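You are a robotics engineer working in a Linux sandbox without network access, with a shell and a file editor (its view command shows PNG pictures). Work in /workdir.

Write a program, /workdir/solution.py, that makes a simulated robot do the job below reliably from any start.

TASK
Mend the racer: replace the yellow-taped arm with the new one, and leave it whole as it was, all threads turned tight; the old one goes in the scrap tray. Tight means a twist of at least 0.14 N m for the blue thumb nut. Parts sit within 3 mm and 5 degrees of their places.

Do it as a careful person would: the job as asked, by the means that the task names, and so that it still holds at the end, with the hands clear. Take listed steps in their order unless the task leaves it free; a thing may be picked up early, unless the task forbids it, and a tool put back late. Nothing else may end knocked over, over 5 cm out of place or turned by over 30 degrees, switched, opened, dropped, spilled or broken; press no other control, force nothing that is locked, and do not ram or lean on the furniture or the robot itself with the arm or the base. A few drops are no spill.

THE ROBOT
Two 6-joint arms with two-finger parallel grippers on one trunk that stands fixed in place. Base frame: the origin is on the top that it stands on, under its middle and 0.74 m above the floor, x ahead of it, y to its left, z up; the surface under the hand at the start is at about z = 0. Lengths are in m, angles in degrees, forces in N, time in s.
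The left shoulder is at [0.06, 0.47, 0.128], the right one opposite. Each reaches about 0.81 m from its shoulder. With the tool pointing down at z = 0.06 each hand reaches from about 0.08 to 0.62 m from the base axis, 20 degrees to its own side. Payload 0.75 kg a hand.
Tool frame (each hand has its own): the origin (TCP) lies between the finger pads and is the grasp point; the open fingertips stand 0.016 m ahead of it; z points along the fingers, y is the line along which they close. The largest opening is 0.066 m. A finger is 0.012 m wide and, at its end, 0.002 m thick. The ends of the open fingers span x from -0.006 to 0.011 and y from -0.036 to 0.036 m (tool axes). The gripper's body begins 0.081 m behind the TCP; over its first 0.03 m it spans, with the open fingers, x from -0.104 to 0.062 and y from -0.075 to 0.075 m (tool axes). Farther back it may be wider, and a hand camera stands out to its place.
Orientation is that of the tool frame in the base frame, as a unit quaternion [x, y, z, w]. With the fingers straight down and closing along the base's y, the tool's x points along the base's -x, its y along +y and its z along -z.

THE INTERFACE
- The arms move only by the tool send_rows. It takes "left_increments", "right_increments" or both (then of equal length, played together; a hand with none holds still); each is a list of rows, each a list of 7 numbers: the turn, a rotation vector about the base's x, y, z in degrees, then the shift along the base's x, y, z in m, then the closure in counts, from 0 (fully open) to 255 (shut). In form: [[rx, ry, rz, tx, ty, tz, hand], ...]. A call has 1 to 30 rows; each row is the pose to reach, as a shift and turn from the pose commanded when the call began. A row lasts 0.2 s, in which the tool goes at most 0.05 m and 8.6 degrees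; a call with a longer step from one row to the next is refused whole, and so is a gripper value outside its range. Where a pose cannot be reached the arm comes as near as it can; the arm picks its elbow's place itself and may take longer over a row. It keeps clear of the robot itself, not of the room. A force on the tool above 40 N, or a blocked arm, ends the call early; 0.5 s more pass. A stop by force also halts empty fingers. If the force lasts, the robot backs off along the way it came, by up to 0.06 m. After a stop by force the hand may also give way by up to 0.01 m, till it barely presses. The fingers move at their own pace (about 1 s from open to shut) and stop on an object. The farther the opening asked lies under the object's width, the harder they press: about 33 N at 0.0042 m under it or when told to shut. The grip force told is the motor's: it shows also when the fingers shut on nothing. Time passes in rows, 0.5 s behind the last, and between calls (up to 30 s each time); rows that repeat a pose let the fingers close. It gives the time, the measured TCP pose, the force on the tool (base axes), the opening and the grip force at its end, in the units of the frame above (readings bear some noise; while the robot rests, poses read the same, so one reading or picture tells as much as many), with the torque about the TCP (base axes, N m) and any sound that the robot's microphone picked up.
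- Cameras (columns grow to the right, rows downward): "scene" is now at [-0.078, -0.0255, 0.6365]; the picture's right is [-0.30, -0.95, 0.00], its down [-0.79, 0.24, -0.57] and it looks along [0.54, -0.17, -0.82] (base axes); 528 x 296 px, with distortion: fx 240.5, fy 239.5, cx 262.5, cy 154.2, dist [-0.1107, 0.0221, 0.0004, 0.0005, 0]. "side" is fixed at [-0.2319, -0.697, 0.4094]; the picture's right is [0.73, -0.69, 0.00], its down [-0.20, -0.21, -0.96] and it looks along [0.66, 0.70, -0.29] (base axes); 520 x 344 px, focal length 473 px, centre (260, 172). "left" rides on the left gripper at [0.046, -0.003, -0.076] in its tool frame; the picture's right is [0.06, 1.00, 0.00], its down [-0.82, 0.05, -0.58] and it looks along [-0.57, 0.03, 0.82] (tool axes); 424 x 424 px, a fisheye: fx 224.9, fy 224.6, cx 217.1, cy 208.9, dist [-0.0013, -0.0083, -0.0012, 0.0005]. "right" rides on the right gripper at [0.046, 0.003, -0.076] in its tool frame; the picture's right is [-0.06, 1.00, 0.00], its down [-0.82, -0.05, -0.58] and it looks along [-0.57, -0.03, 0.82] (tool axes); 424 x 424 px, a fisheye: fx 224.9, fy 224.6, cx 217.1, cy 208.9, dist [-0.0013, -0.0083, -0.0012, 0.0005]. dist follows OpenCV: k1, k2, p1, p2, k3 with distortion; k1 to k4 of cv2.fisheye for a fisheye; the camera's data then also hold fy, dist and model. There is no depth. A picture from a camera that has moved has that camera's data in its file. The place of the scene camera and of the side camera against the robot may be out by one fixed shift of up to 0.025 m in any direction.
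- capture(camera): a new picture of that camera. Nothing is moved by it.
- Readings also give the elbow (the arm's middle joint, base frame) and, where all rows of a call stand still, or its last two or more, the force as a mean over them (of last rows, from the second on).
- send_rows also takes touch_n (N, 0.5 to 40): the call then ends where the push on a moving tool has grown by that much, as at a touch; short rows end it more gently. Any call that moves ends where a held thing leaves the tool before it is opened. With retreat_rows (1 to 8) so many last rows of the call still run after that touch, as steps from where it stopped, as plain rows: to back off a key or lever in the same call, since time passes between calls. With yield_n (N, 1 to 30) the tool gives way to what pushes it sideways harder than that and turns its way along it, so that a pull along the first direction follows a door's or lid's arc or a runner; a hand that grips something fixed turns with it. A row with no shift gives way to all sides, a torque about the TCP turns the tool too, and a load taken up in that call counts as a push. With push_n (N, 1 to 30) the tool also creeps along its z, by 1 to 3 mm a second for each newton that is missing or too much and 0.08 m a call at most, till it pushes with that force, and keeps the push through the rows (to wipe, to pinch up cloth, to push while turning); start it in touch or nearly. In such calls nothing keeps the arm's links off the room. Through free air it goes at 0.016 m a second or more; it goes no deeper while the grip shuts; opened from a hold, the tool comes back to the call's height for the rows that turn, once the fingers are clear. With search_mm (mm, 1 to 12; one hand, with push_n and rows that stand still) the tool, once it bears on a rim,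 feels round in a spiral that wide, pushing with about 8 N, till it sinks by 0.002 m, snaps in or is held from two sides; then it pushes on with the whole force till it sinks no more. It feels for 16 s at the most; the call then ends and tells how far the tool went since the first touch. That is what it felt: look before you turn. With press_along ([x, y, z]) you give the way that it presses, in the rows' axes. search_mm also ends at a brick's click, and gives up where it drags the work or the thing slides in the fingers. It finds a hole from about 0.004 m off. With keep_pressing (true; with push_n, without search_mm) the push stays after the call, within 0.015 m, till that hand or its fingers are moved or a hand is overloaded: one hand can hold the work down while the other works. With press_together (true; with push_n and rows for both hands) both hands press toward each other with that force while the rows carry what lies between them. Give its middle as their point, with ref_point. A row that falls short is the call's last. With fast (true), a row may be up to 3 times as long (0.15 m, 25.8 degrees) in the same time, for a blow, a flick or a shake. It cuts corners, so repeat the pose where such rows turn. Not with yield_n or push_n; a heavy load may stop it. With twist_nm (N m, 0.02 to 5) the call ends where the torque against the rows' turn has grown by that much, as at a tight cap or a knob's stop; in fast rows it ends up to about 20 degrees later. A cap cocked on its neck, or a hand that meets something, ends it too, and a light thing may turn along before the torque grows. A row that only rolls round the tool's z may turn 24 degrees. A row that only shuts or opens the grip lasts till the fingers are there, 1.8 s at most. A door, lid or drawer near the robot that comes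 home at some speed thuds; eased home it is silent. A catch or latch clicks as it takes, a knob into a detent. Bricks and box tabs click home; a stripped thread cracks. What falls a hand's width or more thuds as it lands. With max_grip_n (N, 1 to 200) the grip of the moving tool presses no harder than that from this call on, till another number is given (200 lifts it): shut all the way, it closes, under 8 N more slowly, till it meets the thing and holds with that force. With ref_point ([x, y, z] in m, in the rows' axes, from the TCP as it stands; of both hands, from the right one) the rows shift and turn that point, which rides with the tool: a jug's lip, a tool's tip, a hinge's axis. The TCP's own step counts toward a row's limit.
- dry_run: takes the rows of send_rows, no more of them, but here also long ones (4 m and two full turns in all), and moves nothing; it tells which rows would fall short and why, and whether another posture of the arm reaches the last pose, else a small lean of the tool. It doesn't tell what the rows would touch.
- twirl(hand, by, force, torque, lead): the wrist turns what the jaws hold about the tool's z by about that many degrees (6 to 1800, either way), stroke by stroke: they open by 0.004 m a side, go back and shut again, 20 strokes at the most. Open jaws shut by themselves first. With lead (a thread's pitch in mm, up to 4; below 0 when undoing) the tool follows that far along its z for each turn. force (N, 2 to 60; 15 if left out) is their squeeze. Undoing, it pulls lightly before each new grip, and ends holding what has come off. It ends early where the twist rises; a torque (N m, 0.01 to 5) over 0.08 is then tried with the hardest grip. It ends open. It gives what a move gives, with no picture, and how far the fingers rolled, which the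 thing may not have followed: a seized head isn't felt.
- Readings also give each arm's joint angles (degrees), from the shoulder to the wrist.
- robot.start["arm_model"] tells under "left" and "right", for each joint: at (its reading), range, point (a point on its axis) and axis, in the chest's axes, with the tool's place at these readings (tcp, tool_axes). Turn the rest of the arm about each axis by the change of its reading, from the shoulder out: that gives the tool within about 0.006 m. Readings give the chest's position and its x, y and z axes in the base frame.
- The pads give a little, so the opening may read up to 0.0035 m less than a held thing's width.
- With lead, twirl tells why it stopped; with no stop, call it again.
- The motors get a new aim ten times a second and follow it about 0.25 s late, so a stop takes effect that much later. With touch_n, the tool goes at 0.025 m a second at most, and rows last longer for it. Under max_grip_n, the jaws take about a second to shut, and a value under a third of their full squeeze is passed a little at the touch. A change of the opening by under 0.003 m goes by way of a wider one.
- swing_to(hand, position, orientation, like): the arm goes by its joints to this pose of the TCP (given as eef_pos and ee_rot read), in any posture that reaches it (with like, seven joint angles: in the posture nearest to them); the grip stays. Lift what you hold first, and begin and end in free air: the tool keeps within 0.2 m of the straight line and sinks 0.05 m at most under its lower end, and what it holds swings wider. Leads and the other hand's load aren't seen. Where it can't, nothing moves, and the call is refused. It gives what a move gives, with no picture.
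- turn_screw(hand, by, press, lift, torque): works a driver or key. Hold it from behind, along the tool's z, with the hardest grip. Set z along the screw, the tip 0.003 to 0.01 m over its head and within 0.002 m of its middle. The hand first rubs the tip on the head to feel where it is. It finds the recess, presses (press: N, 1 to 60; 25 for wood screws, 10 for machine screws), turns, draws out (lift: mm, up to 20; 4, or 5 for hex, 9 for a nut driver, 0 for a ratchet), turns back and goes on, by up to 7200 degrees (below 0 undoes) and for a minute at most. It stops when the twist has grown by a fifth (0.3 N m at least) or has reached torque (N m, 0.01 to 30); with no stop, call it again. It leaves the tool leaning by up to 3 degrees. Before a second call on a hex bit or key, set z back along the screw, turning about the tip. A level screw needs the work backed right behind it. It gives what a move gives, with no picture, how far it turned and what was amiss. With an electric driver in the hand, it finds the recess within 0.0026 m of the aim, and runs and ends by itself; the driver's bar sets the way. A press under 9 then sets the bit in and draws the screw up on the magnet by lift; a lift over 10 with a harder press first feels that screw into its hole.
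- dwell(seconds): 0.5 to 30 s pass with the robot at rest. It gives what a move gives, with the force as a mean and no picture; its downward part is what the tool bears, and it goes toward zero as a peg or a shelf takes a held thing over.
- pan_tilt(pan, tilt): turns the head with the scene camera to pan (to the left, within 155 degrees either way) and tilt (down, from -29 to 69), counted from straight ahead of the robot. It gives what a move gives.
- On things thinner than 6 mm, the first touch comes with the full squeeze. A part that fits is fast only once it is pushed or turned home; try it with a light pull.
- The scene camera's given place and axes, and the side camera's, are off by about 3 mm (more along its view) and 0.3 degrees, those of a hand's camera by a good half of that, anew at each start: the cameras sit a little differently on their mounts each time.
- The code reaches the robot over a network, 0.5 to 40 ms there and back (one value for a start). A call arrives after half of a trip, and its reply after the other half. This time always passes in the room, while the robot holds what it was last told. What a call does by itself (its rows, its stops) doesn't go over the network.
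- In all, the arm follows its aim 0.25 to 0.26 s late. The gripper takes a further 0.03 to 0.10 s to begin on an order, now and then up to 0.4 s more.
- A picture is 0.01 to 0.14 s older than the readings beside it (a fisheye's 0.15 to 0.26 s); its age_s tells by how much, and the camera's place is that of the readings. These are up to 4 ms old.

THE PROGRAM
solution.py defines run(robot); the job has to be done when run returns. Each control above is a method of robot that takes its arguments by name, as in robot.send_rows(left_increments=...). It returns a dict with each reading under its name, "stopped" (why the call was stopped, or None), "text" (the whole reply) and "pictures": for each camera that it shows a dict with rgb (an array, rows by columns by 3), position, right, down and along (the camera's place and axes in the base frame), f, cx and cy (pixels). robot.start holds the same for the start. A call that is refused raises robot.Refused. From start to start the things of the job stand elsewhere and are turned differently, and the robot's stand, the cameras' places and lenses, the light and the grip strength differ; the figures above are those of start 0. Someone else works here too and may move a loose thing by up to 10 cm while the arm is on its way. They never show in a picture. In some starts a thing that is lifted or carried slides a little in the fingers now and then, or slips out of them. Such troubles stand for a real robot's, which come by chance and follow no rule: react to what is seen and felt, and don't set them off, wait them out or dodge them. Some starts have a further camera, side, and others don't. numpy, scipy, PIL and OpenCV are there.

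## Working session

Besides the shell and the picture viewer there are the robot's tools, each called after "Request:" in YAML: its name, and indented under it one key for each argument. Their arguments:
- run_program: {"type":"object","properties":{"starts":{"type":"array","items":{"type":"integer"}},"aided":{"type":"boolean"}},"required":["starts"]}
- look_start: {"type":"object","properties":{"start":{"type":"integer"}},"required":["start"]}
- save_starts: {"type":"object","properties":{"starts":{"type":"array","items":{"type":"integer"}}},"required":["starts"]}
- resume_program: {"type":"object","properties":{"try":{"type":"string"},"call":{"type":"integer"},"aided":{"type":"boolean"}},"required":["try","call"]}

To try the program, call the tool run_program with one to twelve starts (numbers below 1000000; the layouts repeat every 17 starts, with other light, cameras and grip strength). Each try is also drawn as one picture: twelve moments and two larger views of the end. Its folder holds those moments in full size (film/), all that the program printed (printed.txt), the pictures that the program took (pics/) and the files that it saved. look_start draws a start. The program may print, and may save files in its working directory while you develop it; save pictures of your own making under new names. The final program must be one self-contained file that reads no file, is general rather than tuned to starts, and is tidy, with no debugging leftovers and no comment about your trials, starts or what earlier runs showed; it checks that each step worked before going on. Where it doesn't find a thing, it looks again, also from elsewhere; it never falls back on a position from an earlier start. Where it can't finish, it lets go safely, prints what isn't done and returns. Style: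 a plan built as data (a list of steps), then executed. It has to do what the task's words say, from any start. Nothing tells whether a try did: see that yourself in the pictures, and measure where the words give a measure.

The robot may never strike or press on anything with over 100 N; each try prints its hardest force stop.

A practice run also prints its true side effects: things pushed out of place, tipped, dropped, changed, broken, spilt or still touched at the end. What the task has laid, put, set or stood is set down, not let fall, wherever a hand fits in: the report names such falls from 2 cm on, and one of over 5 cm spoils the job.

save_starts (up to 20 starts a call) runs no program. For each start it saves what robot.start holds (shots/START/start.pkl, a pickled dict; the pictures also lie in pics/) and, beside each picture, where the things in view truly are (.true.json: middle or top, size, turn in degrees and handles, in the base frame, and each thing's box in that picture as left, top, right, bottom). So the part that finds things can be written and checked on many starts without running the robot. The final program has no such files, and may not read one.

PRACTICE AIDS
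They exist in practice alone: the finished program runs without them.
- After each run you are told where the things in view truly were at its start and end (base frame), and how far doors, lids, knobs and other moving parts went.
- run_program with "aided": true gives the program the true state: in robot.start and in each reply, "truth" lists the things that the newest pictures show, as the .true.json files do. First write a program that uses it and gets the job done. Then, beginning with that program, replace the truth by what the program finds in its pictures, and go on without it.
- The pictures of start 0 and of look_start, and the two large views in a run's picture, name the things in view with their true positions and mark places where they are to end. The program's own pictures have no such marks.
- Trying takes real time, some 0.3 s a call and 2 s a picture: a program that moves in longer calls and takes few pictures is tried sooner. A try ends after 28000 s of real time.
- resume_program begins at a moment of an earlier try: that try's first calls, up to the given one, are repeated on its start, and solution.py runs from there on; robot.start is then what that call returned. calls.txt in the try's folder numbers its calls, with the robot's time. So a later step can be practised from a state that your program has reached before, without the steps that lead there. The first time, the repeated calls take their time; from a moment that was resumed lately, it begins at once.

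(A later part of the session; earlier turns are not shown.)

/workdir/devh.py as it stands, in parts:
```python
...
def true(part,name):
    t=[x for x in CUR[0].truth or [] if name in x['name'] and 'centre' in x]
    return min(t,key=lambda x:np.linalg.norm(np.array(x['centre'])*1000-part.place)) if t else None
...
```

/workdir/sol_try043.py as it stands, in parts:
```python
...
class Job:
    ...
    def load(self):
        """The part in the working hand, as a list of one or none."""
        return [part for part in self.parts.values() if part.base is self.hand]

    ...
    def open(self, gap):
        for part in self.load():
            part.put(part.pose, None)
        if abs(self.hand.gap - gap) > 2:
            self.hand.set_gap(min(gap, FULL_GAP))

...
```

```bash
cd /workdir && cat sight.py devh.py; ls runs/ | tail -30; cat pv.py e3.py
```

```text
from geo import *

# ---- Pictures ----

# The colour of each stuff. "ground" is the green board; "mixed" stands for whatever has no one colour.
PAINT = {
    "ground": (115, 160, 120), "dark": (50, 48, 47), "orange": (215, 110, 45), "teal": (25, 130, 130),
    "copper": (175, 100, 55), "yellow": (200, 165, 55), "silver": (200, 198, 195),
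    "blue": (45, 85, 175), "rib": (100, 100, 105), "red": (190, 50, 45),
    "wood": (190, 160, 110), "knurl": (35, 70, 105), "mixed": (0, 0, 0),
}
# The ranges of hue, saturation and value that a stuff may show.
TINT = {
    "ground": (90, 155, 0.14, 0.5, 66, 999), "dark": (0, 360, 0, 0.5, 0, 100), "orange": (11, 34, 0.52, 1, 50, 999),
    "teal": (156, 200, 0.3, 1, 30, 999), "copper": (10, 45, 0.2, 1, 50, 999), "yellow": (38, 60, 0.55, 1, 70, 999),
    "silver": (0, 360, 0, 0.23, 70, 999), "blue": (203, 245, 0.45, 1, 30, 999), "rib": (0, 360, 0, 0.25, 0, 170),
    "red": (-15, 12, 0.5, 1, 50, 999), "wood": (28, 65, 0.2, 0.58, 70, 999), "knurl": (180, 245, 0.3, 1, 10, 999),
}
STUFF = {name: k for k, name in enumerate(PAINT)}
RGB = np.array(list(PAINT.values()), np.float32)
WIDE = ((16, 7), (10, 4), (6, 2), (4, 1), (3, 0.7))  # the stages of a fit: reach and tolerance in pixels
NEAR = WIDE[1:]
BLOOM = 0.5  # pixels by which a bright face spreads into a dark one


def blueness(rgb):
    """High on the nuts, whether they glare or lie in shade."""
    return (rgb[..., 2] - rgb[..., 0]) / (rgb[..., 2] + rgb[..., 0] + 20)


def cast(scene, eye, rays):
    """For each ray: the distance to the first solid, its running number and its stuff."""
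    depth, who, stuff = np.full(len(rays), np.inf), np.full(len(rays), -1), np.zeros(len(rays), int)
    k = 0
    for solids, pose in scene:
        start, local = carry(inv(pose), eye), rays @ pose[:3, :3]
        for solid in solids:
            t = solid.hit(start, local)
            first = t < depth
            depth[first], who[first], stuff[first] = t[first], k, STUFF[solid.stuff]
            k += 1
    return depth, who, stuff


def seen_from_above(solids, pose, count=100):
    """Evenly spread points of the solids' upper side, and their stuff."""
    corners = carry(pose, np.vstack([s.corners for s in solids]))
    grid = np.mgrid[0:1:61j, 0:1:61j, 0:1].reshape(3, -1).T * np.ptp(corners, axis=0) + corners.min(0)
    eye = corners.mean(0) + [0, 0, 3000]
    rays = unit(grid - eye)
    depth, _, stuff = cast([(solids, pose)], eye, rays)
    hits = np.flatnonzero(np.isfinite(depth) & (stuff != STUFF["mixed"]))
    chosen = np.random.default_rng(0).permutation(hits)[:count]
    return eye + rays[chosen] * depth[chosen, None], stuff[chosen]


class Fit:
    """A part's pose as found in a picture, with the share and the number of outline points that agree."""

    def __init__(self, pose, share=0.0, count=0.0):
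        self.pose, self.share, self.count, self.score, self.merit = pose, share, count, 0.0, 0.0
        self.weight = share**2 * np.sqrt(count)


def best_of(fits):
    return max(fits, key=lambda fit: fit.share * fit.count)


class View:
    """A picture, the pose of its camera and the fingers in front of it. A scene is a list of (solids, pose)."""

    def __init__(self, pic, eye, fingers=()):
        self.lens, self.eye, self.fingers = Lens(pic), eye, list(fingers)
        rgb = pic["rgb"].astype(np.float32)
        r, g, b = cv2.blur(rgb, (5, 5))[::3, ::3].reshape(-1, 3).T
        board = (g > 1.06 * r) & (g > 1.04 * b) & (g < 2.2 * r) & (g > 45) & (g < 250)
        if board.sum() > 150:
            board &= g >= np.percentile(g[board], 40)
            rgb *= RGB[0] / np.median([r[board], g[board], b[board]], 1).astype(np.float32)
        self.rgb, self.glare = rgb, pic["rgb"][..., 0] > np.minimum(pic["rgb"][..., 1] + 5.0, 240)

    def tints(self):
        """For each stuff, a map of the pixels that have its colour."""
        h, s, v = cv2.split(cv2.cvtColor(np.maximum(cv2.GaussianBlur(self.rgb, (0, 0), 0.7), 1), cv2.COLOR_RGB2HSV))
        maps = np.zeros((len(PAINT), *h.shape), bool)
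        for name, (h0, h1, s0, s1, v0, v1) in TINT.items():
            maps[STUFF[name]] = ((h - h0) % 360 <= h1 - h0) & (s >= s0) & (s <= s1) & (v >= v0) & (v <= v1)
        maps[STUFF["dark"]] &= ~maps[STUFF["ground"]]
        return maps

    def pixels(self, points):
        return self.lens.pixels(carry(inv(self.eye), points))

    def rays(self, uv):
        return self.lens.rays(uv) @ self.eye[:3, :3].T

    def on_level(self, uv, z):
        """Where the rays of these pixels meet the level z."""
        rays = self.rays(uv)
        return self.eye[:3, 3] + rays * ((z - self.eye[2, 3]) / np.minimum(rays[..., 2:], -1e-3))

    def cast(self, scene, uv):
        return cast(scene + self.fingers, self.eye[:3, 3], self.rays(uv))

    def shows(self, point, scene):
        """Whether nothing of the scene hides this point."""
        return self.cast(scene, self.pixels([point]))[0][0] > np.linalg.norm(point - self.eye[:3, 3]) - 5

    def expected(self, scene):
        """The stuff that the scene puts at each pixel."""
        height, width = self.rgb.shape[:2]
        v, u = np.mgrid[1.5:height:4, 1.5:width:4]
        stuff = self.cast(scene, np.c_[u.ravel(), v.ravel()])[2].reshape(u.shape).astype(np.uint8)
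        return cv2.resize(stuff, (width, height), interpolation=cv2.INTER_NEAREST)

    def guesses(self, solids, key, rests, others, allowed, count=4):
        """The resting poses in which the solids' colours agree best with the picture, with their scores."""
        tints, known = self.tints(), self.expected(others)
        bare = tints[STUFF["ground"]] | tints[STUFF["wood"]]
        taken = np.array([cv2.dilate(np.uint8(known == k), np.ones((5, 5))) > 0 for k in range(len(PAINT))])
        size = int(85 * self.lens.f[0] / self.eye[2, 3])
        unknown = np.uint8(~bare & ~tints[STUFF["red"]] & (known == 0))
        filled = cv2.morphologyEx(unknown, cv2.MORPH_CLOSE, np.ones((5, 5)))
        large = cv2.morphologyEx(filled, cv2.MORPH_OPEN, cv2.getStructuringElement(cv2.MORPH_ELLIPSE, (size, size)))
        blind = taken[STUFF["mixed"]] | (cv2.dilate(large, np.ones((9, 9))) > 0)
        merit = np.where(tints, ~taken, np.where(bare, -1, 0.5 * (known == 0)))
        merit = np.array([cv2.blur(np.float32(m * ~blind), (3, 3)) for m in merit])
        seeds = cv2.blur(np.float32(tints[STUFF[key]] & ~taken[STUFF[key]] & ~blind), (13, 13)) > 0.02
        seeds = np.argwhere(seeds)[:, ::-1]
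        found = []
        for rest in rests:
            points, stuff = seen_from_above(solids, rest)
            keyed = points[stuff == STUFF[key]] if np.any(stuff == STUFF[key]) else points
            anchor = keyed[np.linalg.norm(keyed - keyed.mean(0), axis=1).argmin()]
            places = np.unique(np.round(self.on_level(seeds, anchor[2]) / 4) * [4, 4, 0], axis=0)
            places = places[allowed(places)]
            places = places[::len(places) // 1000 + 1]
            for yaw in range(0, 360 * bool(len(places)), 10):
                spin = turn("z", yaw) @ shift(-anchor[0], -anchor[1])
                uv = self.pixels(places[:, None] + carry(spin, points))
                u, v = np.moveaxis(np.clip(np.round(uv).astype(int), 0, self.lens.size - 1), -1, 0)
                scores = (merit[stuff, v, u] * self.lens.sees(uv)).mean(1)
                spread = uv - uv.mean(1, keepdims=True)
                weights = scores * abs(np.linalg.det(spread.transpose(0, 2, 1) @ spread)) ** 0.25
                found += [(weights[k], scores[k], shift(*places[k]) @ spin @ rest) for k in np.argsort(-weights)[:3]]
        corners, best = np.vstack([s.corners[::6] for s in solids]), []
        for _, score, pose in sorted(found, key=lambda f: -f[0]):
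            gaps = (np.linalg.norm(carry(pose - other, corners), axis=1).mean() for _, other in best)
            if score > 0.15 and len(best) < count and all(gap > 12 for gap in gaps):
                best.append((score, pose))
        return best

    def outline(self, solids, pose, others, spacing=3.0):
        """Visible points of the solids' outlines: place on the part, pixel, normal, stuff inside and outside."""
        edges = np.vstack([s.edges for s in solids])
        owner = np.concatenate([np.full(len(s.edges), k if s.traced else -9) for k, s in enumerate(solids)])
        sight = edges[:, 0] - carry(inv(pose), self.eye[:3, 3])
        rim = np.flatnonzero(((sight * edges[:, 2]).sum(1) * (sight * edges[:, 3]).sum(1) < 0) & (owner >= 0))
        ends = self.pixels(carry(pose, edges[rim, :2]))
        length = np.minimum(np.linalg.norm(ends[:, 0] - ends[:, 1], axis=1), 300) / spacing
        run = np.r_[0, np.cumsum(length)]
        marks = np.arange(0.5, run[-1])
        j = np.searchsorted(run, marks) - 1
        e, part = rim[j], (marks - run[j]) / length[j]
        way = edges[e, 1] - edges[e, 0]
        points = edges[e, 0] + part[:, None] * way
        uv = self.pixels(carry(pose, points))
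        along = unit(self.pixels(carry(pose, points + 0.05 * unit(way))) - uv)
        normal = along[:, ::-1] * [1, -1]
        outward = self.pixels(carry(pose, points + 0.05 * unit(edges[e, 2] + edges[e, 3]))) - uv
        normal *= np.sign((normal * outward).sum(1))[:, None]
        probes = [(-1.2, 0), (-1, 1.2), (-1, -1.2), (1.2, 0), (1.2, 1.2), (1.2, -1.2), (2.5, 0)]
        depth, who, stuff = (a.reshape(len(probes), -1) for a in self.cast(
            [(solids, pose)] + others, np.vstack([uv + a * normal + b * along for a, b in probes])))
        ok = self.lens.sees(uv, 5) & (who[0] == owner[e]) & (depth[3] > depth[0] - 3)
        ok &= (stuff[:3] == stuff[0]).all(0) & (stuff[3:] == stuff[3]).all(0) & (stuff[3] != STUFF["mixed"])
        ok &= np.linalg.norm(RGB[stuff[0]] - RGB[stuff[3]], axis=1) > 45
        self.dev = e[ok], part[ok]  # DEV
        return points[ok], uv[ok], normal[ok], stuff[0][ok], stuff[3][ok]

    def edges_near(self, uv, normal, inner, outer, reach):
        """Offsets and weights of the fitting colour steps along each normal."""
        s = np.arange(-reach - 2.5, reach + 2.6, 0.5)
        profile = 0
        for side in (-0.8, 0, 0.8):
            q = (uv[:, None] + s[:, None] * normal[:, None] + side * normal[:, None, ::-1] * [-1, 1]).astype(np.float32)
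            profile += cv2.remap(self.rgb, q[..., 0], q[..., 1], cv2.INTER_CUBIC, None, cv2.BORDER_REPLICATE) / 3
        jump, inside, outside, s = profile[:, 2:-6] - profile[:, 6:-2], profile[:, :-8], profile[:, 8:], s[4:-4]
        size = np.linalg.norm(jump, axis=2) + 1e-6
        paint, ground = RGB[inner][:, None], RGB[outer][:, None]
        shade = np.clip((inside * paint).sum(2, keepdims=True) / (paint**2).sum(2, keepdims=True), 0.4, 1)
        wanted = shade * paint - np.where((outer == 0)[:, None, None], outside, np.maximum(shade, 0.7) * ground)
        agree = np.maximum((jump * unit(wanted)).sum(2) / size, 0)
        hues = np.linalg.norm(unit(paint) - unit(ground), axis=2)
        unlike = np.linalg.norm(unit(paint) - unit(outside), axis=2) / (0.4 * hues + 1e-6)
        unlike = np.where(hues > 0.3, np.minimum(unlike, 1), 1)
        strength = np.minimum(size / (0.3 * np.linalg.norm(paint - ground, axis=2)), 1) * (agree * unlike) ** 2
        face, wall = (inner == STUFF["blue"])[:, None], (inner == STUFF["knurl"])[:, None]
        bluer = np.clip((blueness(inside) - blueness(outside)) / 0.2, 0, 1) ** 2
        crease = face & (outer == STUFF["knurl"])[:, None] & (blueness(inside) > 0.15)
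        crease |= wall & (blueness(outside) < 0.12)
        strength = np.where(face | wall, np.minimum(size / 20, 1) * np.maximum(bluer, 0.45 * crease), strength)
        left, mid, right = size[:, :-2], size[:, 1:-1], size[:, 2:]
        peak = (mid >= left) & (mid > right) & (mid > 10)
        a, b = inside.mean(2)[:, 1:-1] + 1, outside.mean(2)[:, 1:-1] + 1
        offset = s[1:-1] + peak * 0.25 * (left - right) / np.where(peak, left - 2 * mid + right, 1)
        return offset - BLOOM * (a - b) / (abs(a) + abs(b)), peak * strength[:, 1:-1]

    def fit(self, solids, pose, others, spread, axes=np.eye(3), stages=NEAR, prior=None):
        """Moves the solids till their outlines lie on the picture's edges.

        spread says how far the pose may be from the prior: three shifts and three turns along the given axes.
        """
        frame = shift(*carry(pose, np.mean([s.centre for s in solids], 0)))
        frame[:3, :3] = axes
        held = inv(frame) @ (pose if prior is None else prior)
        x, firm = unstep(inv(frame) @ pose @ inv(held)), 1 / np.square(spread)
        for reach, sigma in stages:
            points, uv, normal, inner, outer = self.outline(solids, pose, others)
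            if len(points) < 8:
                return Fit(pose)
            offset, weight = self.edges_near(uv, normal, inner, outer, reach)
            for _ in range(4):
                now, *moved = [((self.pixels(carry(frame @ step(x + d) @ held, points)) - uv) * normal).sum(1)
                               for d in np.r_[np.zeros((1, 6)), 0.01 * np.eye(6)]]
                slope = (np.array(moved) - now).T / 0.01
                votes = weight * np.exp(-0.5 * ((offset - now[:, None]) / sigma) ** 2)
                best = np.arange(len(votes)), votes.argmax(1)
                w = votes[best] / (2 * sigma**2)
                x += np.linalg.solve(slope.T @ (slope * w[:, None]) + np.diag(firm),
                                     slope.T @ (w * (offset[best] - now)) - firm * x)
            pose = frame @ step(x) @ held
        good = np.minimum(votes[best] / 0.4, 1)
        self.last = dict(uv=uv + now[:, None] * normal, sc=votes[best], res=offset[best] - now, X=points, n=normal, a=inner, b=outer, e=self.dev[0], fr=self.dev[1], H=slope.T @ (slope * w[:, None]) + np.diag(firm))  # DEV
        return Fit(pose, good.mean(), good.sum())
"""development harness: logs calls, pictures and fits"""
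import pickle,time,cv2,numpy as np,os,traceback
import sight
np.set_printoptions(precision=2,suppress=True,linewidth=180)
class Stream:
    def __init__(s,f): s.f=f; s.shots=0
    def append(s,e):
        s.shots+=e.get('kind')=='shot'
        with open(s.f,'ab') as f: pickle.dump(e,f)
def read(path):
    out=[]
    with open(path,'rb') as f:
        while True:
            try: e=pickle.load(f)
            except (EOFError,pickle.UnpicklingError): return out
            if isinstance(e,list): return e
            out.append(e)
LOG=Stream('log.pkl'); FITS=Stream('fits.pkl')
class Proxy:
    def __init__(s,robot): s._r=robot; s.start=robot.start; s.Refused=robot.Refused; s.n=0; s.n0=0; CUR[0]=s; s.truth=None; s.shots=0
    def __getattr__(s,name):
        f=getattr(s._r,name)
        def g(**k):
            o=slip(s,f,k) if name=='send_rows' else f(**k); s.n+=1
            e=dict(kind=name,k=k,n=s.n+s.n0,o={a:b for a,b in o.items() if a!='pictures'})
            if name=='capture':
                e.update(kind='shot',cam=k['camera'],tag=f'c{s.n+s.n0}',pic=dict(o['pictures'][k['camera']]),truth=o.get('truth'),o=s.__dict__.get('last',s.start)); s.truth=o.get('truth')
                e['o']={a:b for a,b in e['o'].items() if a!='pictures'}; s.shots+=1
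            elif 'time_s' in o: s.last=o
            if name!='capture' and (o.get('stopped') or extra(o)): trace(f'! {name} {extra(o)}')
            LOG.append(e); return o
        return g
SLIPS=[None]; STEP=[0]
def slip(s,f,k):
    """opens the fingers in mid-carry for the entries 'step:share' of the first line of inject.txt"""
    if SLIPS[0] is None:
        import fcntl
        SLIPS[0]={}
        if os.path.exists('/workdir/inject.txt'):
            with open('/workdir/inject.txt','r+') as h:
                fcntl.flock(h,fcntl.LOCK_EX); L=h.read().split('\n'); h.seek(0); h.truncate(); h.write('\n'.join(L[1:]))
            SLIPS[0]={int(w.split(':')[0]):float(w.split(':')[1]) for w in L[0].split()}; trace(f'inject {SLIPS[0]}')
    if SLIPS[0].get(-1,99)<=STEP[0]: raise SystemError('cut')
    key=[a for a in k if a.endswith('increments')][0]; rows=[list(r) for r in k[key]]; job=JOB[0]
    if job and np.hypot(*rows[-1][3:5])>0.03 and (100+STEP[0] in SLIPS[0] or 200+STEP[0] in SLIPS[0] and job.load()):
        from geo import shift,turn
        a=np.radians(SLIPS[0].pop(100+STEP[0],None) or SLIPS[0].pop(200+STEP[0])); job.body.local=shift(70*np.cos(a),70*np.sin(a))@job.body.local@turn('z',12); trace('! FAKE racer shift')
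    if STEP[0] in SLIPS[0] and job and job.load() and np.hypot(*rows[-1][3:5])>0.05 and rows[-1][6]==255:
        share=SLIPS[0].pop(STEP[0]); d=[np.hypot(*r[3:5]) for r in rows]; n=int(np.searchsorted(d,share*d[-1])); n=min(max(n,1),len(rows)-2)
        for r in rows[n:]: r[6]=max(0,255*(1-(job.hand.gap+7)/66))
        f(**{**k,key:rows[:n+2]}); s.n+=1
        o=dict(f(**{key:[[0,0,0,0,0,0,255]]})); o['stopped']='INJECTED: the held thing left the tool'; return o
    return f(**k)
def extra(o):
    return [l[:200] for l in o['text'].split('\n') if not l.startswith(('time_s','left_','right_','chest','head pan','stops so far')) and 'joints allow' not in l]
def patch(View):
    f0=View.fit; i0=View.__init__
    def init(self,*a,**k):
        i0(self,*a,**k); self.idx=LOG.shots-1
    def fit(self,solids,*a,**k):
        self.last=None; r=f0(self,solids,*a,**k)
        if self.last is not None and (k.get('stages') is None or k['stages'][-1][1]<1.1): FITS.append(dict(idx=self.idx,uv=self.last['uv'].astype(np.float32),sc=self.last['sc'].astype(np.float32),share=r.share,count=r.count,pose=r.pose,eye=self.eye,n=len(solids)))
        return r
    View.fit=fit; View.__init__=init
def save():
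    trace(f'cpu {time.process_time():.0f}')

TRACE=[]; STATE={}; CUR=[None]
def trace(t,fit=None,pose=None,once=False,part=None):
    if once and TRACE and TRACE[-1].endswith(t): return
    from geo import unstep,Rotation
    r=CUR[0]; n=f"{r.n+r.n0:4d} {r.__dict__.get('last',r.start)['time_s']:6.1f} " if r else ''
    if fit is not None:
        d=Rotation.from_matrix(fit.pose[:3,:3]@pose[:3,:3].T).as_rotvec(degrees=True)
        t+=f" {fit.share:.2f}/{fit.count:.0f} at {unstep(fit.pose).round(1)} by {(fit.pose[:3,3]-pose[:3,3]).round(1)} {d.round(1)}".replace('  ',' ').replace('  ',' ')
    if part is not None and fit is not None and part.name!='racer': t=f"{t.split(' at ')[0]} by {t.split(' by ')[1]} err {err(part,fit.pose)}"
    TRACE.append(n+t)
    with open('trace.txt','a') as f: f.write(n+t+'\n')
def key(o): return f"{o['time_s']:.1f}_"+'_'.join(f'{v:.3f}' for v in list(o['right_eef_pos'])+list(o['left_eef_pos']))
def checkpoint(job,name,k=None):
    r=CUR[0]; o=r.dwell(seconds=0.5)
    for h in job.hands: h.robot=None
    s=pickle.dumps(job)
    for h in job.hands: h.robot=r
    trace(f'=== {name}'); STEP[0]=k
    pickle.dump((s,r.n+r.n0,k),open(f'ck_{key(o)}.pkl','wb'))
def restore(robot):
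    import glob
    if robot.start['time_s']<1: return None,0
    vec=lambda k:np.array(list(map(float,k.split('_'))))*[.002,1,1,1,1,1,1]
    f=min(sorted(glob.glob('/workdir/runs/*/ck_*.pkl'))[::-1],key=lambda f:abs(vec(os.path.basename(f)[3:-4])-vec(key(robot.start))).max())
    trace(f'restored {f} for {key(robot.start)}')
    s,robot.n0,k=pickle.load(open(f,'rb')); job=pickle.loads(s)
    for h in job.hands: h.robot=robot
    import parts
    for n,p in parts.make_parts().items():
        q=job.parts[n]
        for a,v in p.__dict__.items():
            if a not in ('base','local','sure','seat') or a not in q.__dict__: setattr(q,a,v)
    return job,k

def guard(f):
    def run(robot):
        robot=Proxy(robot)
        try: f(robot)
        except Exception as e:
            trace(traceback.format_exc()); print('EXC',repr(e)[:200])
        finally: save()
    return run

def true(part,name):
    t=[x for x in CUR[0].truth or [] if name in x['name'] and 'centre' in x]
    return min(t,key=lambda x:np.linalg.norm(np.array(x['centre'])*1000-part.place)) if t else None
FRAME=[None]; JOB=[None]
def err(part,pose):
    """estimate minus truth, in the frame of the racer"""
    from geo import carry,tilt,heading,turn,shift
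    job=JOB[0]; T=CUR[0].truth
    if not T or job is None or job.body.local is None: return ''
    A=[np.array(t['centre'])*1000 for t in T if t['name'].endswith('arm') and 'centre' in t]
    P=[(p.place,min(A,key=lambda a:np.linalg.norm(a-p.place))) for p in job.arms() if A]
    P=np.array([x for x in P if np.linalg.norm(x[0]-x[1])<40])
    if len(P)>=3:
        a,b=P[:,0]-P[:,0].mean(0),P[:,1]-P[:,1].mean(0)
        ang=np.degrees(np.arctan2((a[:,0]*b[:,1]-a[:,1]*b[:,0]).sum(),(a[:,:2]*b[:,:2]).sum()))
        FRAME[0]=shift(*P[:,1].mean(0)[:2])@turn('z',ang)@shift(*-P[:,0].mean(0)[:2])
    if FRAME[0] is None: return ''
    W=FRAME[0]@pose; c=carry(W,part.centre); nm=part.name.split()[-1] if 'arm' not in part.name else 'arm'
    C=[t for t in T if t['name'].endswith(nm) and 'centre' in t]
    if not C: return '?'
    t=min(C,key=lambda t:np.linalg.norm(np.array(t['centre'])*1000-c))
    dy=0 if part.small else (heading(W)-t['yaw']+90)%180-90
    return f"{(c-np.array(t['centre'])*1000).round(1)} y{dy:.0f} t{tilt(W):.0f}/{t.get('tilt')}"
def yaw(nut):
    t=true(nut,'nut'); return t and t['yaw']
def snapshot(job,part,way):
    if way is None and CUR[0] is not None:
        r=CUR[0]
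        for h in job.hands: h.robot=None
        s=pickle.dumps(job)
        for h in job.hands: h.robot=r
        pickle.dump((s,r.n+r.n0,part.name),open(f'snap_{r.n+r.n0}.pkl','wb'))
039_start2016
039_start2018
039_start2020
039_start2030
040_start3001
040_start3002
040_start3003
040_start3004
041_start3006
041_start3008
041_start3010
041_start3011
041_start3013
041_start3017
042_start3005
042_start3007
042_start3016
042_start3034
043_start4012
043_start4013
043_start4014
043_start4016
043_start4019
043_start4020
043_start4021
043_start4022
043_start4023
043_start4025
043_start4026
043_start4028
"""pv.py RUN_startS cols scale picnumbers... : montage of a run's own pictures (nearest following number)"""
import sys,glob,cv2,os; from mont import mont
F={int(os.path.basename(f).split('_')[0]):f for f in glob.glob(f'/workdir/runs/{sys.argv[1]}/pics/*.png')}
if len(sys.argv)==2: print(sorted(F)); sys.exit()
ims=[]
for n in map(int,sys.argv[4:]):
    k=min(F,key=lambda k:abs(k-n)); im=cv2.imread(F[k]); cv2.putText(im,os.path.basename(F[k])[:-4],(4,16),0,.55,(255,0,255),1); ims.append(im)
mont(ims,'/workdir/v/a.png',int(sys.argv[2]),float(sys.argv[3]))
"""drop test: first line of drops.txt = 'seed canopy:3 nut:3 plate:3 arm:3'"""
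import fcntl
import main, devh, sight
from main import *
devh.patch(sight.View); main.TRIES=3
MODE=[]
def toss(job, part, rng):
    devh.SLIPS[0]={}
    if MODE:
        lie=MODE.pop(0); stops=job.free_poses(part,resting(part.solids,*lie),range(0,360,30),job.body.place,60)
        stops=[stops[k] for k in rng.permutation(len(stops))]
        goal=job.take(part,lambda:stops,False)
        job.travel(shift(z=12)@goal@inv(part.local)); job.open(66); job.hand.set_gap(0); part.sure=False; job.recover(); return
    job.take(part, lambda: job.parking(part), False)
    hand=job.hand
    for _ in range(50):
        a=rng.uniform(0,2*np.pi); way=np.array([np.cos(a),np.sin(a),0]); p=job.body.place+[rng.uniform(-70,60),rng.uniform(-110,110),0]
        spin=turn('z',rng.uniform(-20,20)); pose=spin@part.pose
        pose=shift(*(p-carry(pose,part.centre))[:2],job.headroom()-part.lowest(pose))@pose
        A,B=(shift(*(k*way))@pose@inv(part.local) for k in (-50,50))
        if all(hand.posture(shift(z=z)@T) is not None for T in (A,B) for z in (0,20)): break
    job.travel(A)
    devh.SLIPS[0]={devh.STEP[0]:0.1}
    try: job.go(B)
    except Trouble: pass
    devh.SLIPS[0]={}
    job.recover()
@devh.guard
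def run(robot):
    with open('/workdir/drops.txt','r+') as h:
        fcntl.flock(h,fcntl.LOCK_EX); L=h.read().split('\n'); h.seek(0); h.truncate(); h.write('\n'.join(L[1:]))
    W=L[0].split(); rng=np.random.default_rng(int(W[0])); N={w.split(':')[0]:int(w.split(':')[1]) for w in W[1:]}
    devh.SLIPS[0]={}; trace(L[0]); FLIP={k[:-1]:N.pop(k) for k in list(N) if k.endswith('!')}
    job=Job(robot); devh.JOB[0]=job
    for k,e in enumerate(PLAN[:9]):
        if not any(N.values()): break
        if e[2]=='new arm' and k>3: pass
        elif not carry_out(robot,job,*e): return
        devh.checkpoint(job,e[0],k+1)
        key={'canopy':'canopy','front nut':'nut','plate':'plate','old arm':'arm'}.get(e[2])
        name='new arm' if key=='arm' else e[2]
        MODE[:]=([(0,105),(55,0),(0,-105),(-55,0)] if key=='canopy' else [(0,105),(0,-105)]*2)[:FLIP.get(key,0)]
        for i in range(N.pop(key,0)):
            if not carry_out(robot,job,'toss',lambda j,p:toss(j,p,rng),name): job.withdraw(); continue
            devh.checkpoint(job,f'dropped {name}',k+1)
            ok=carry_out(robot,job,f'regain {name}',(lambda j,p:j.set_down(p,j.take(p,lambda:j.parking(p),False))),name)
            p=job.parts[name]; t=devh.true(p,name.split()[-1])
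            devh.checkpoint(job,f'RESULT {name} {ok} tilt {t and t.get("tilt")}',k+1)
            if not ok: return
    job.withdraw()
```

```bash
cd /workdir && for d in runs/043_start4025 runs/043_start4020; do ls $d; cat $d/printed.txt | head -20; done; sed -n 272,290p job.py
```

```text
calls.txt
film
film.png
pics
printed.txt
solution.py
Could not put on the clamp plate: the hand has come down on something.
Not done: put on the clamp plate; set the front nut on its stud; run the front nut on loosely; set the rear nut on its stud; run the rear nut on loosely; see that the clamp plate lies flat; set new arm straight; set arm 1 straight; set arm 2 straight; set arm 3 straight; run the rear nut down; run the front nut down; turn the front nut tight; turn the rear nut tight; see that the clamp plate still sits right; put on the canopy
calls.txt
film
film.png
pics
printed.txt
solution.py
Could not put on the clamp plate: a move was stopped: stopped in row 4 (right hand): the force on the tool passed its limit at 47 N (the readings are from after the stop); the commanded pose is now the measured one.
Not done: put on the clamp plate; set the front nut on its stud; run the front nut on loosely; set the rear nut on its stud; run the rear nut on loosely; see that the clamp plate lies flat; set new arm straight; set arm 1 straight; set arm 2 straight; set arm 3 straight; run the rear nut down; run the front nut down; turn the front nut tight; turn the rear nut tight; see that the clamp plate still sits right; put on the canopy
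            raise Trouble("the racer is nowhere to be seen")
        whole.put(fit.pose, None)
        self.calibrate(whole)
        view = self.hand.look()
        tape = view.tints()[STUFF["yellow"]].astype(np.float32)
        marks = view.pixels(np.array([carry(whole.pose @ turn("z", a), (57.5, 0, 35.6)) for a in SLOTS]))
        yellow = [cv2.getRectSubPix(tape, (7, 7), tuple(uv)).mean() for uv in marks.tolist()]
        trace(f"tape {yellow}")  # DEV
        if max(yellow) < 0.2:
            raise Trouble("no arm shows yellow tape")
        body.local, body.sure = whole.pose, True
        self.around = surroundings(body.place[1], 620)
        for name, slot in zip(("arm 1", "arm 2", "arm 3", "old arm"), np.array(SLOTS)[np.argsort(yellow)]):
            self.parts[name].seat = turn("z", slot)
        self.parts["new arm"].seat = self.parts["old arm"].seat
        for part in self.parts.values():
            if part.seat is not None and part.name != "new arm":
                part.base, part.local, part.sure = body, part.seat, True
```

```bash
cd /workdir && python3 pv.py 043_start4025; python3 pv.py 043_start4020; python3 pv.py 043_start4025 4 0.9 236 242 250 256 262 340 346 352
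```

```text
[0, 5, 7, 11, 14, 18, 21, 22, 27, 31, 35, 38, 40, 43, 48, 51, 56, 61, 67, 76, 80, 87, 96, 103, 110, 117, 124, 134, 139, 141, 147, 152, 160, 163, 170, 178, 186, 194, 201, 208, 214, 217, 220, 225, 230, 236, 238, 242, 247, 252, 256, 259, 263, 267, 274, 278, 280, 284, 289, 291, 293, 295, 297, 299, 301, 303, 306, 308, 310, 312, 314, 316, 318, 320, 322, 324, 327, 330, 332, 334, 336, 338, 341, 346, 352, 354, 362, 364, 373, 375, 383, 386, 394, 396, 405, 407]
[0, 5, 7, 11, 14, 18, 22, 23, 27, 29, 32, 35, 37, 40, 44, 46, 51, 57, 63, 70, 74, 81, 89, 96, 105, 112, 119, 126, 130, 132, 137, 142, 150, 154, 160, 167, 174, 180, 187, 194, 200, 206, 208, 212, 218, 223, 226, 230, 234, 240, 244, 246, 251, 255, 260, 265, 268, 271, 277, 279, 285, 290, 295, 301, 304, 308, 313, 316, 320, 322, 328, 332, 337, 345, 347, 352, 356, 359, 361, 363, 365, 368, 372, 377, 379, 383, 391, 393, 408, 410, 426, 428, 442, 444, 459, 461, 475, 477, 491, 493, 511, 513, 528, 530, 545, 547, 553, 555, 560, 562, 567, 569, 574, 576]
```

View /workdir/v/a.png

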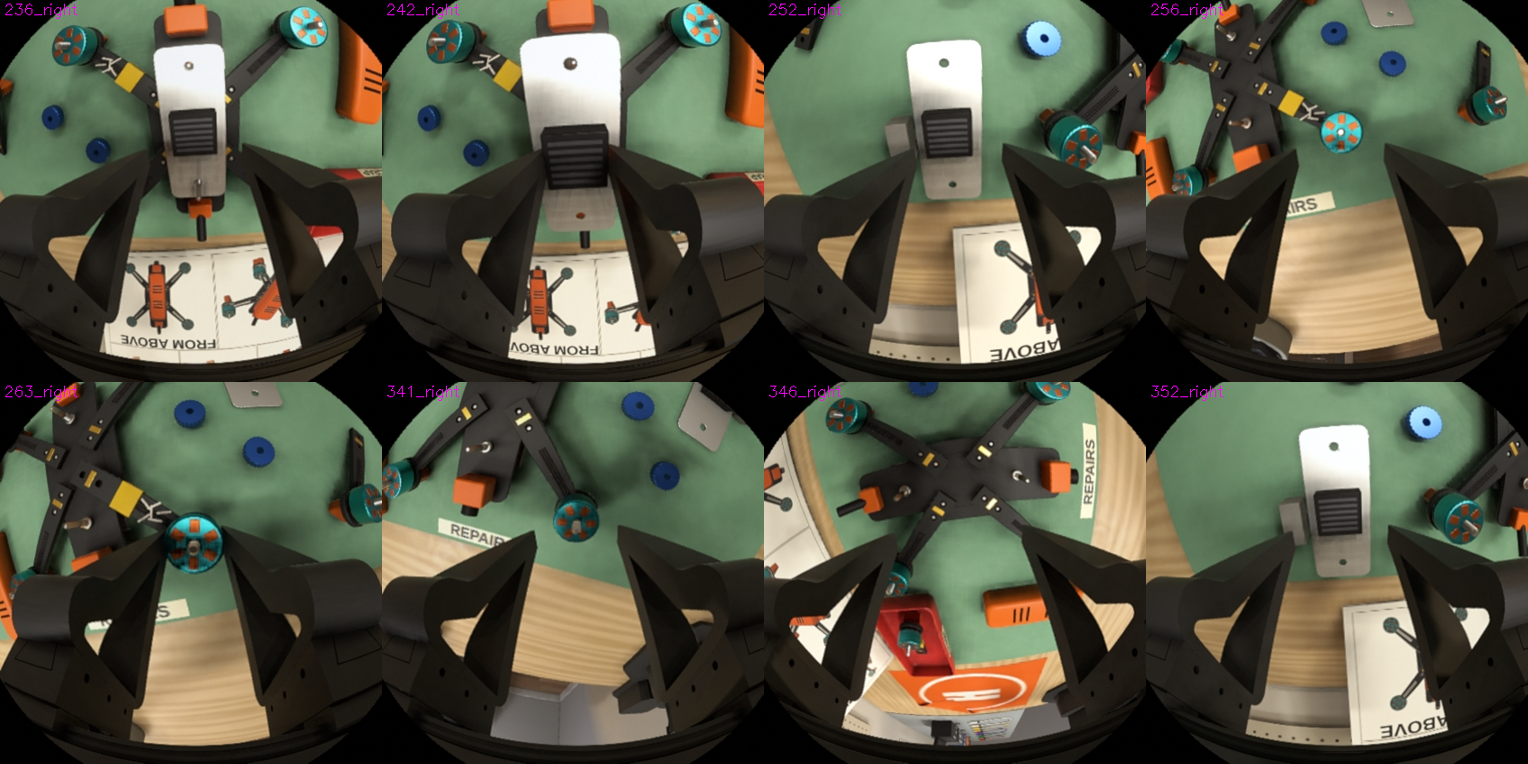

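```bash
cd /workdir && ls shots | head -50; ls shots/0/pics; python3 - <<'E'
import json,glob
for s in range(17):
    f=glob.glob(f'shots/{s}/pics/*scene*.true.json')
    if not f: continue
    T=json.load(open(f[0]))
    T=T if isinstance(T,list) else T.get('things',T)
    if s==0: print(T)
    print(s,[(t['name'],[round(1000*v) for v in t.get('centre',t.get('top',[0,0,0]))]) for t in T if 'nut' not in t['name']][:14])
E
```

```text
0
1
10
100
101
102
103
11
12
13
14
15
16
17
18
19
2
20
25
26
3
4
42
43
5
5000
5001
6
7
77777
8
9
999998
000_left.json
000_left.png
000_left.true.json
000_right.json
000_right.png
000_right.true.json
000_scene.json
000_scene.png
000_scene.true.json
000_side.json
000_side.png
000_side.true.json
[{'name': 'arm', 'centre': [0.377, -0.172, 0.038], 'size': [0.102, 0.03, 0.057], 'yaw': -45.0, 'tilt': 0, 'foot_top_z': [0.009, 0.066], 'box': [261, 121, 276, 145]}, {'name': 'arm', 'centre': [0.377, -0.077, 0.038], 'size': [0.102, 0.03, 0.057], 'yaw': 45.0, 'tilt': 0, 'foot_top_z': [0.009, 0.066], 'box': [222, 132, 249, 151]}, {'name': 'arm', 'centre': [0.283, -0.078, 0.038], 'size': [0.102, 0.03, 0.057], 'yaw': 135.0, 'tilt': 0, 'foot_top_z': [0.009, 0.066], 'box': [233, 156, 253, 185]}, {'name': 'arm', 'centre': [0.386, -0.367, 0.03], 'size': [0.102, 0.03, 0.057], 'yaw': 39.0, 'tilt': 13, 'foot_top_z': [-0.01, 0.069], 'box': [306, 109, 334, 133]}, {'name': 'silver clamp plate', 'centre': [0.33, -0.125, 0.041], 'size': [0.044, 0.116, 0.014], 'yaw': -90.0, 'tilt': 0, 'foot_top_z': [0.034, 0.049]}, {'name': 'orange canopy', 'centre': [0.33, -0.125, 0.051], 'size': [0.044, 0.124, 0.027], 'yaw': -90.0, 'tilt': 0, 'foot_top_z': [0.037, 0.064], 'box': [245, 130, 268, 169]}, {'name': 'yellow-taped arm', 'centre': [0.283, -0.172, 0.038], 'size': [0.102, 0.03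, 0.057], 'yaw': -135.0, 'tilt': 0, 'foot_top_z': [0.009, 0.066], 'box': [266, 153, 293, 172]}, {'name': 'scrap', 'top': [0.42, 0.08, 0.013], 'size': [0.164, 0.074], 'yaw': -90.0}, {'name': 'scrap tray', 'centre': [0.42, 0.08, 0.023], 'size': [0.17, 0.08, 0.028], 'yaw': -90.0, 'tilt': 0, 'foot_top_z': [0.009, 0.037], 'box': [157, 129, 215, 165]}, {'name': 'racer body', 'centre': [0.334, -0.125, 0.034], 'size': [0.066, 0.196, 0.05], 'yaw': -90.0, 'tilt': 0, 'foot_top_z': [0.009, 0.059], 'box': [243, 124, 271, 177]}, {'name': 'green repair board', 'centre': [0.33, -0.125, 0.014], 'size': [0.6, 0.28, 0.028], 'yaw': -90.0, 'tilt': 0, 'foot_top_z': [0.0, 0.028], 'box': [157, 107, 362, 226]}, {'name': 'racer leaflet', 'centre': [0.608, -0.134, 0.133], 'size': [0.42, 0.193, 0.265], 'yaw': -91.0, 'tilt': 0, 'foot_top_z': [0.0, 0.265], 'box': [174, 18, 299, 129]}, {'name': 'landing pad', 'centre': [0.366, 0.37, 0.001], 'corners': [[0.208, 0.537, 0.001], [0.205, 0.21, 0.001], [0.535, 0.212, 0.001], [0.53, 0.425, 0.01]], 'top_z': 0.012, 'own_corners': [[0.208, 0.537, 0.001], [0.205, 0.21, 0.001], [0.535, 0.212, 0.001], [0.425, 0.393, 0.001]], 'lies_open': 0.88, 'box': [31, 134, 152, 260]}, {'name': 'grey wire reel', 'centre': [0.699, 0.265, 0.377], 'size': [0.058, 0.058, 0.034], 'yaw': 90.0, 'tilt': 0, 'foot_top_z': [0.36, 0.394], 'box': [60, -6, 92, 19]}]
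0 [('arm', [377, -172, 38]), ('arm', [377, -77, 38]), ('arm', [283, -78, 38]), ('arm', [386, -367, 30]), ('silver clamp plate', [330, -125, 41]), ('orange canopy', [330, -125, 51]), ('yellow-taped arm', [283, -172, 38]), ('scrap', [420, 80, 13]), ('scrap tray', [420, 80, 23]), ('racer body', [334, -125, 34]), ('green repair board', [330, -125, 14]), ('racer leaflet', [608, -134, 133]), ('landing pad', [366, 370, 1]), ('grey wire reel', [699, 265, 377])]
1 [('arm', [377, -172, 38]), ('arm', [377, -78, 38]), ('arm', [283, -78, 38]), ('arm', [397, -298, 38]), ('silver clamp plate', [330, -125, 41]), ('orange canopy', [330, -125, 51]), ('yellow-taped arm', [283, -172, 38]), ('scrap', [420, 80, 13]), ('racer body', [334, -125, 34]), ('green repair board', [330, -125, 14]), ('scrap tray', [420, 80, 23]), ('racer leaflet', [607, -210, 133]), ('landing pad', [366, 370, 1])]
2 [('arm', [377, -122, 38]), ('arm', [377, -28, 38]), ('arm', [283, -28, 38]), ('arm', [423, -270, 38]), ('silver clamp plate', [330, -75, 41]), ('orange canopy', [330, -75, 51]), ('yellow-taped arm', [283, -122, 38]), ('scrap', [420, 130, 13]), ('scrap tray', [420, 130, 23]), ('racer body', [334, -75, 34]), ('green repair board', [330, -75, 14]), ('racer leaflet', [602, -66, 133]), ('landing pad', [366, 420, 1]), ('blue wire reel', [699, -435, 377])]
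3 [('arm', [377, -172, 38]), ('arm', [377, -78, 38]), ('arm', [283, -78, 38]), ('arm', [368, -371, 30]), ('silver clamp plate', [330, -125, 41]), ('orange canopy', [330, -125, 51]), ('yellow-taped arm', [283, -172, 38]), ('scrap', [420, 80, 13]), ('racer body', [334, -125, 34]), ('scrap tray', [420, 80, 23]), ('green repair board', [330, -125, 14]), ('racer leaflet', [594, -112, 133]), ('blue wire reel', [699, -485, 377]), ('landing pad', [366, 370, 1])]
4 [('arm', [377, -72, 38]), ('arm', [377, 23, 38]), ('arm', [283, 22, 38]), ('arm', [405, -199, 38]), ('silver clamp plate', [330, -25, 41]), ('orange canopy', [330, -25, 51]), ('yellow-taped arm', [283, -72, 38]), ('scrap', [420, 180, 13]), ('scrap tray', [420, 180, 23]), ('racer body', [334, -25, 34]), ('green repair board', [330, -25, 14]), ('racer leaflet', [595, -26, 133]), ('landing pad', [366, 470, 1])]
5 [('arm', [377, -172, 38]), ('arm', [377, -78, 38]), ('arm', [283, -78, 38]), ('arm', [343, -398, 27]), ('silver clamp plate', [330, -125, 41]), ('orange canopy', [330, -125, 51]), ('yellow-taped arm', [283, -172, 38]), ('scrap', [420, 80, 13]), ('racer body', [334, -125, 34]), ('green repair board', [330, -125, 14]), ('scrap tray', [420, 80, 23]), ('racer leaflet', [596, -209, 133]), ('landing pad', [366, 370, 1])]
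6 [('arm', [377, -172, 38]), ('arm', [377, -77, 38]), ('arm', [283, -78, 38]), ('arm', [338, -339, 30]), ('silver clamp plate', [330, -125, 41]), ('orange canopy', [330, -125, 51]), ('yellow-taped arm', [283, -172, 38]), ('scrap', [420, 80, 13]), ('scrap tray', [420, 80, 23]), ('racer body', [334, -125, 34]), ('green repair board', [330, -125, 14]), ('racer leaflet', [613, -80, 133]), ('landing pad', [366, 370, 1]), ('grey wire reel', [699, 265, 377])]
7 [('arm', [377, -72, 38]), ('arm', [377, 23, 38]), ('arm', [283, 22, 38]), ('arm', [235, -264, 30]), ('silver clamp plate', [330, -25, 41]), ('orange canopy', [330, -25, 51]), ('yellow-taped arm', [283, -72, 38]), ('scrap', [420, 180, 13]), ('scrap tray', [420, 180, 23]), ('racer body', [334, -25, 34]), ('green repair board', [330, -25, 14]), ('racer leaflet', [605, 29, 133]), ('landing pad', [366, 470, 1])]
8 [('arm', [377, -222, 38]), ('arm', [377, -128, 38]), ('arm', [283, -128, 38]), ('arm', [466, -494, 16]), ('silver clamp plate', [330, -175, 41]), ('orange canopy', [330, -175, 51]), ('yellow-taped arm', [283, -222, 38]), ('scrap', [420, 30, 13]), ('scrap tray', [420, 30, 23]), ('racer body', [334, -175, 34]), ('green repair board', [330, -175, 14]), ('racer leaflet', [588, -165, 133]), ('landing pad', [366, 320, 1])]
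9 [('arm', [377, -172, 38]), ('arm', [377, -78, 38]), ('arm', [283, -78, 38]), ('arm', [118, -80, 21]), ('silver clamp plate', [330, -125, 41]), ('orange canopy', [330, -125, 51]), ('yellow-taped arm', [283, -172, 38]), ('scrap', [420, 80, 13]), ('scrap tray', [420, 80, 23]), ('racer body', [334, -125, 34]), ('green repair board', [330, -125, 14]), ('racer leaflet', [587, -138, 133]), ('landing pad', [366, 370, 1]), ('grey wire reel', [699, 265, 377])]
10 [('arm', [377, -122, 38]), ('arm', [377, -27, 38]), ('arm', [283, -28, 38]), ('arm', [400, -380, 26]), ('silver clamp plate', [330, -75, 41]), ('orange canopy', [330, -75, 51]), ('yellow-taped arm', [283, -122, 38]), ('scrap', [420, 130, 13]), ('scrap tray', [420, 130, 23]), ('racer body', [334, -75, 34]), ('green repair board', [330, -75, 14]), ('racer leaflet', [583, -49, 133]), ('landing pad', [366, 420, 1])]
11 [('arm', [377, -122, 38]), ('arm', [377, -27, 38]), ('arm', [283, -28, 38]), ('arm', [376, -320, 30]), ('silver clamp plate', [330, -75, 41]), ('orange canopy', [330, -75, 51]), ('yellow-taped arm', [283, -122, 38]), ('scrap', [420, 130, 13]), ('scrap tray', [420, 130, 23]), ('racer body', [334, -75, 34]), ('racer leaflet', [609, -174, 133]), ('green repair board', [330, -75, 14]), ('landing pad', [366, 420, 1]), ('blue wire reel', [699, -435, 377])]
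12 [('arm', [377, -172, 38]), ('arm', [377, -77, 38]), ('arm', [283, -78, 38]), ('arm', [346, -393, 30]), ('silver clamp plate', [330, -125, 41]), ('orange canopy', [330, -125, 51]), ('yellow-taped arm', [283, -172, 38]), ('scrap', [420, 80, 13]), ('scrap tray', [420, 80, 23]), ('racer body', [334, -125, 34]), ('green repair board', [330, -125, 14]), ('racer leaflet', [599, -160, 133]), ('landing pad', [366, 370, 1]), ('blue wire reel', [699, -485, 377])]
13 [('arm', [377, -172, 38]), ('arm', [377, -78, 38]), ('arm', [283, -78, 38]), ('arm', [287, -340, 30]), ('silver clamp plate', [330, -125, 41]), ('orange canopy', [330, -125, 51]), ('yellow-taped arm', [283, -172, 38]), ('scrap', [420, 80, 13]), ('racer body', [334, -125, 34]), ('green repair board', [330, -125, 14]), ('scrap tray', [420, 80, 23]), ('racer leaflet', [595, -60, 133]), ('landing pad', [366, 370, 1])]
14 [('arm', [377, -22, 38]), ('arm', [377, 73, 38]), ('arm', [283, 72, 38]), ('arm', [379, -155, 30]), ('silver clamp plate', [330, 25, 41]), ('orange canopy', [330, 25, 51]), ('yellow-taped arm', [283, -22, 38]), ('scrap', [420, 230, 13]), ('scrap tray', [420, 230, 23]), ('racer body', [334, 25, 34]), ('green repair board', [330, 25, 14]), ('racer leaflet', [608, 80, 133]), ('landing pad', [366, 520, 1]), ('grey wire reel', [699, 415, 377])]
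15 [('arm', [377, -172, 38]), ('arm', [377, -77, 38]), ('arm', [283, -78, 38]), ('arm', [249, -338, 30]), ('silver clamp plate', [330, -125, 41]), ('orange canopy', [330, -125, 51]), ('yellow-taped arm', [283, -172, 38]), ('scrap', [420, 80, 13]), ('racer body', [334, -125, 34]), ('scrap tray', [420, 80, 23]), ('green repair board', [330, -125, 14]), ('racer leaflet', [596, -164, 133]), ('landing pad', [366, 370, 1])]
16 [('arm', [377, -22, 38]), ('arm', [377, 72, 38]), ('arm', [283, 72, 38]), ('arm', [313, -186, 30]), ('silver clamp plate', [330, 25, 41]), ('orange canopy', [330, 25, 51]), ('yellow-taped arm', [283, -22, 38]), ('scrap', [420, 230, 13]), ('racer body', [334, 25, 34]), ('green repair board', [330, 25, 14]), ('scrap tray', [420, 230, 23]), ('racer leaflet', [605, 85, 133]), ('landing pad', [366, 520, 1])]
```

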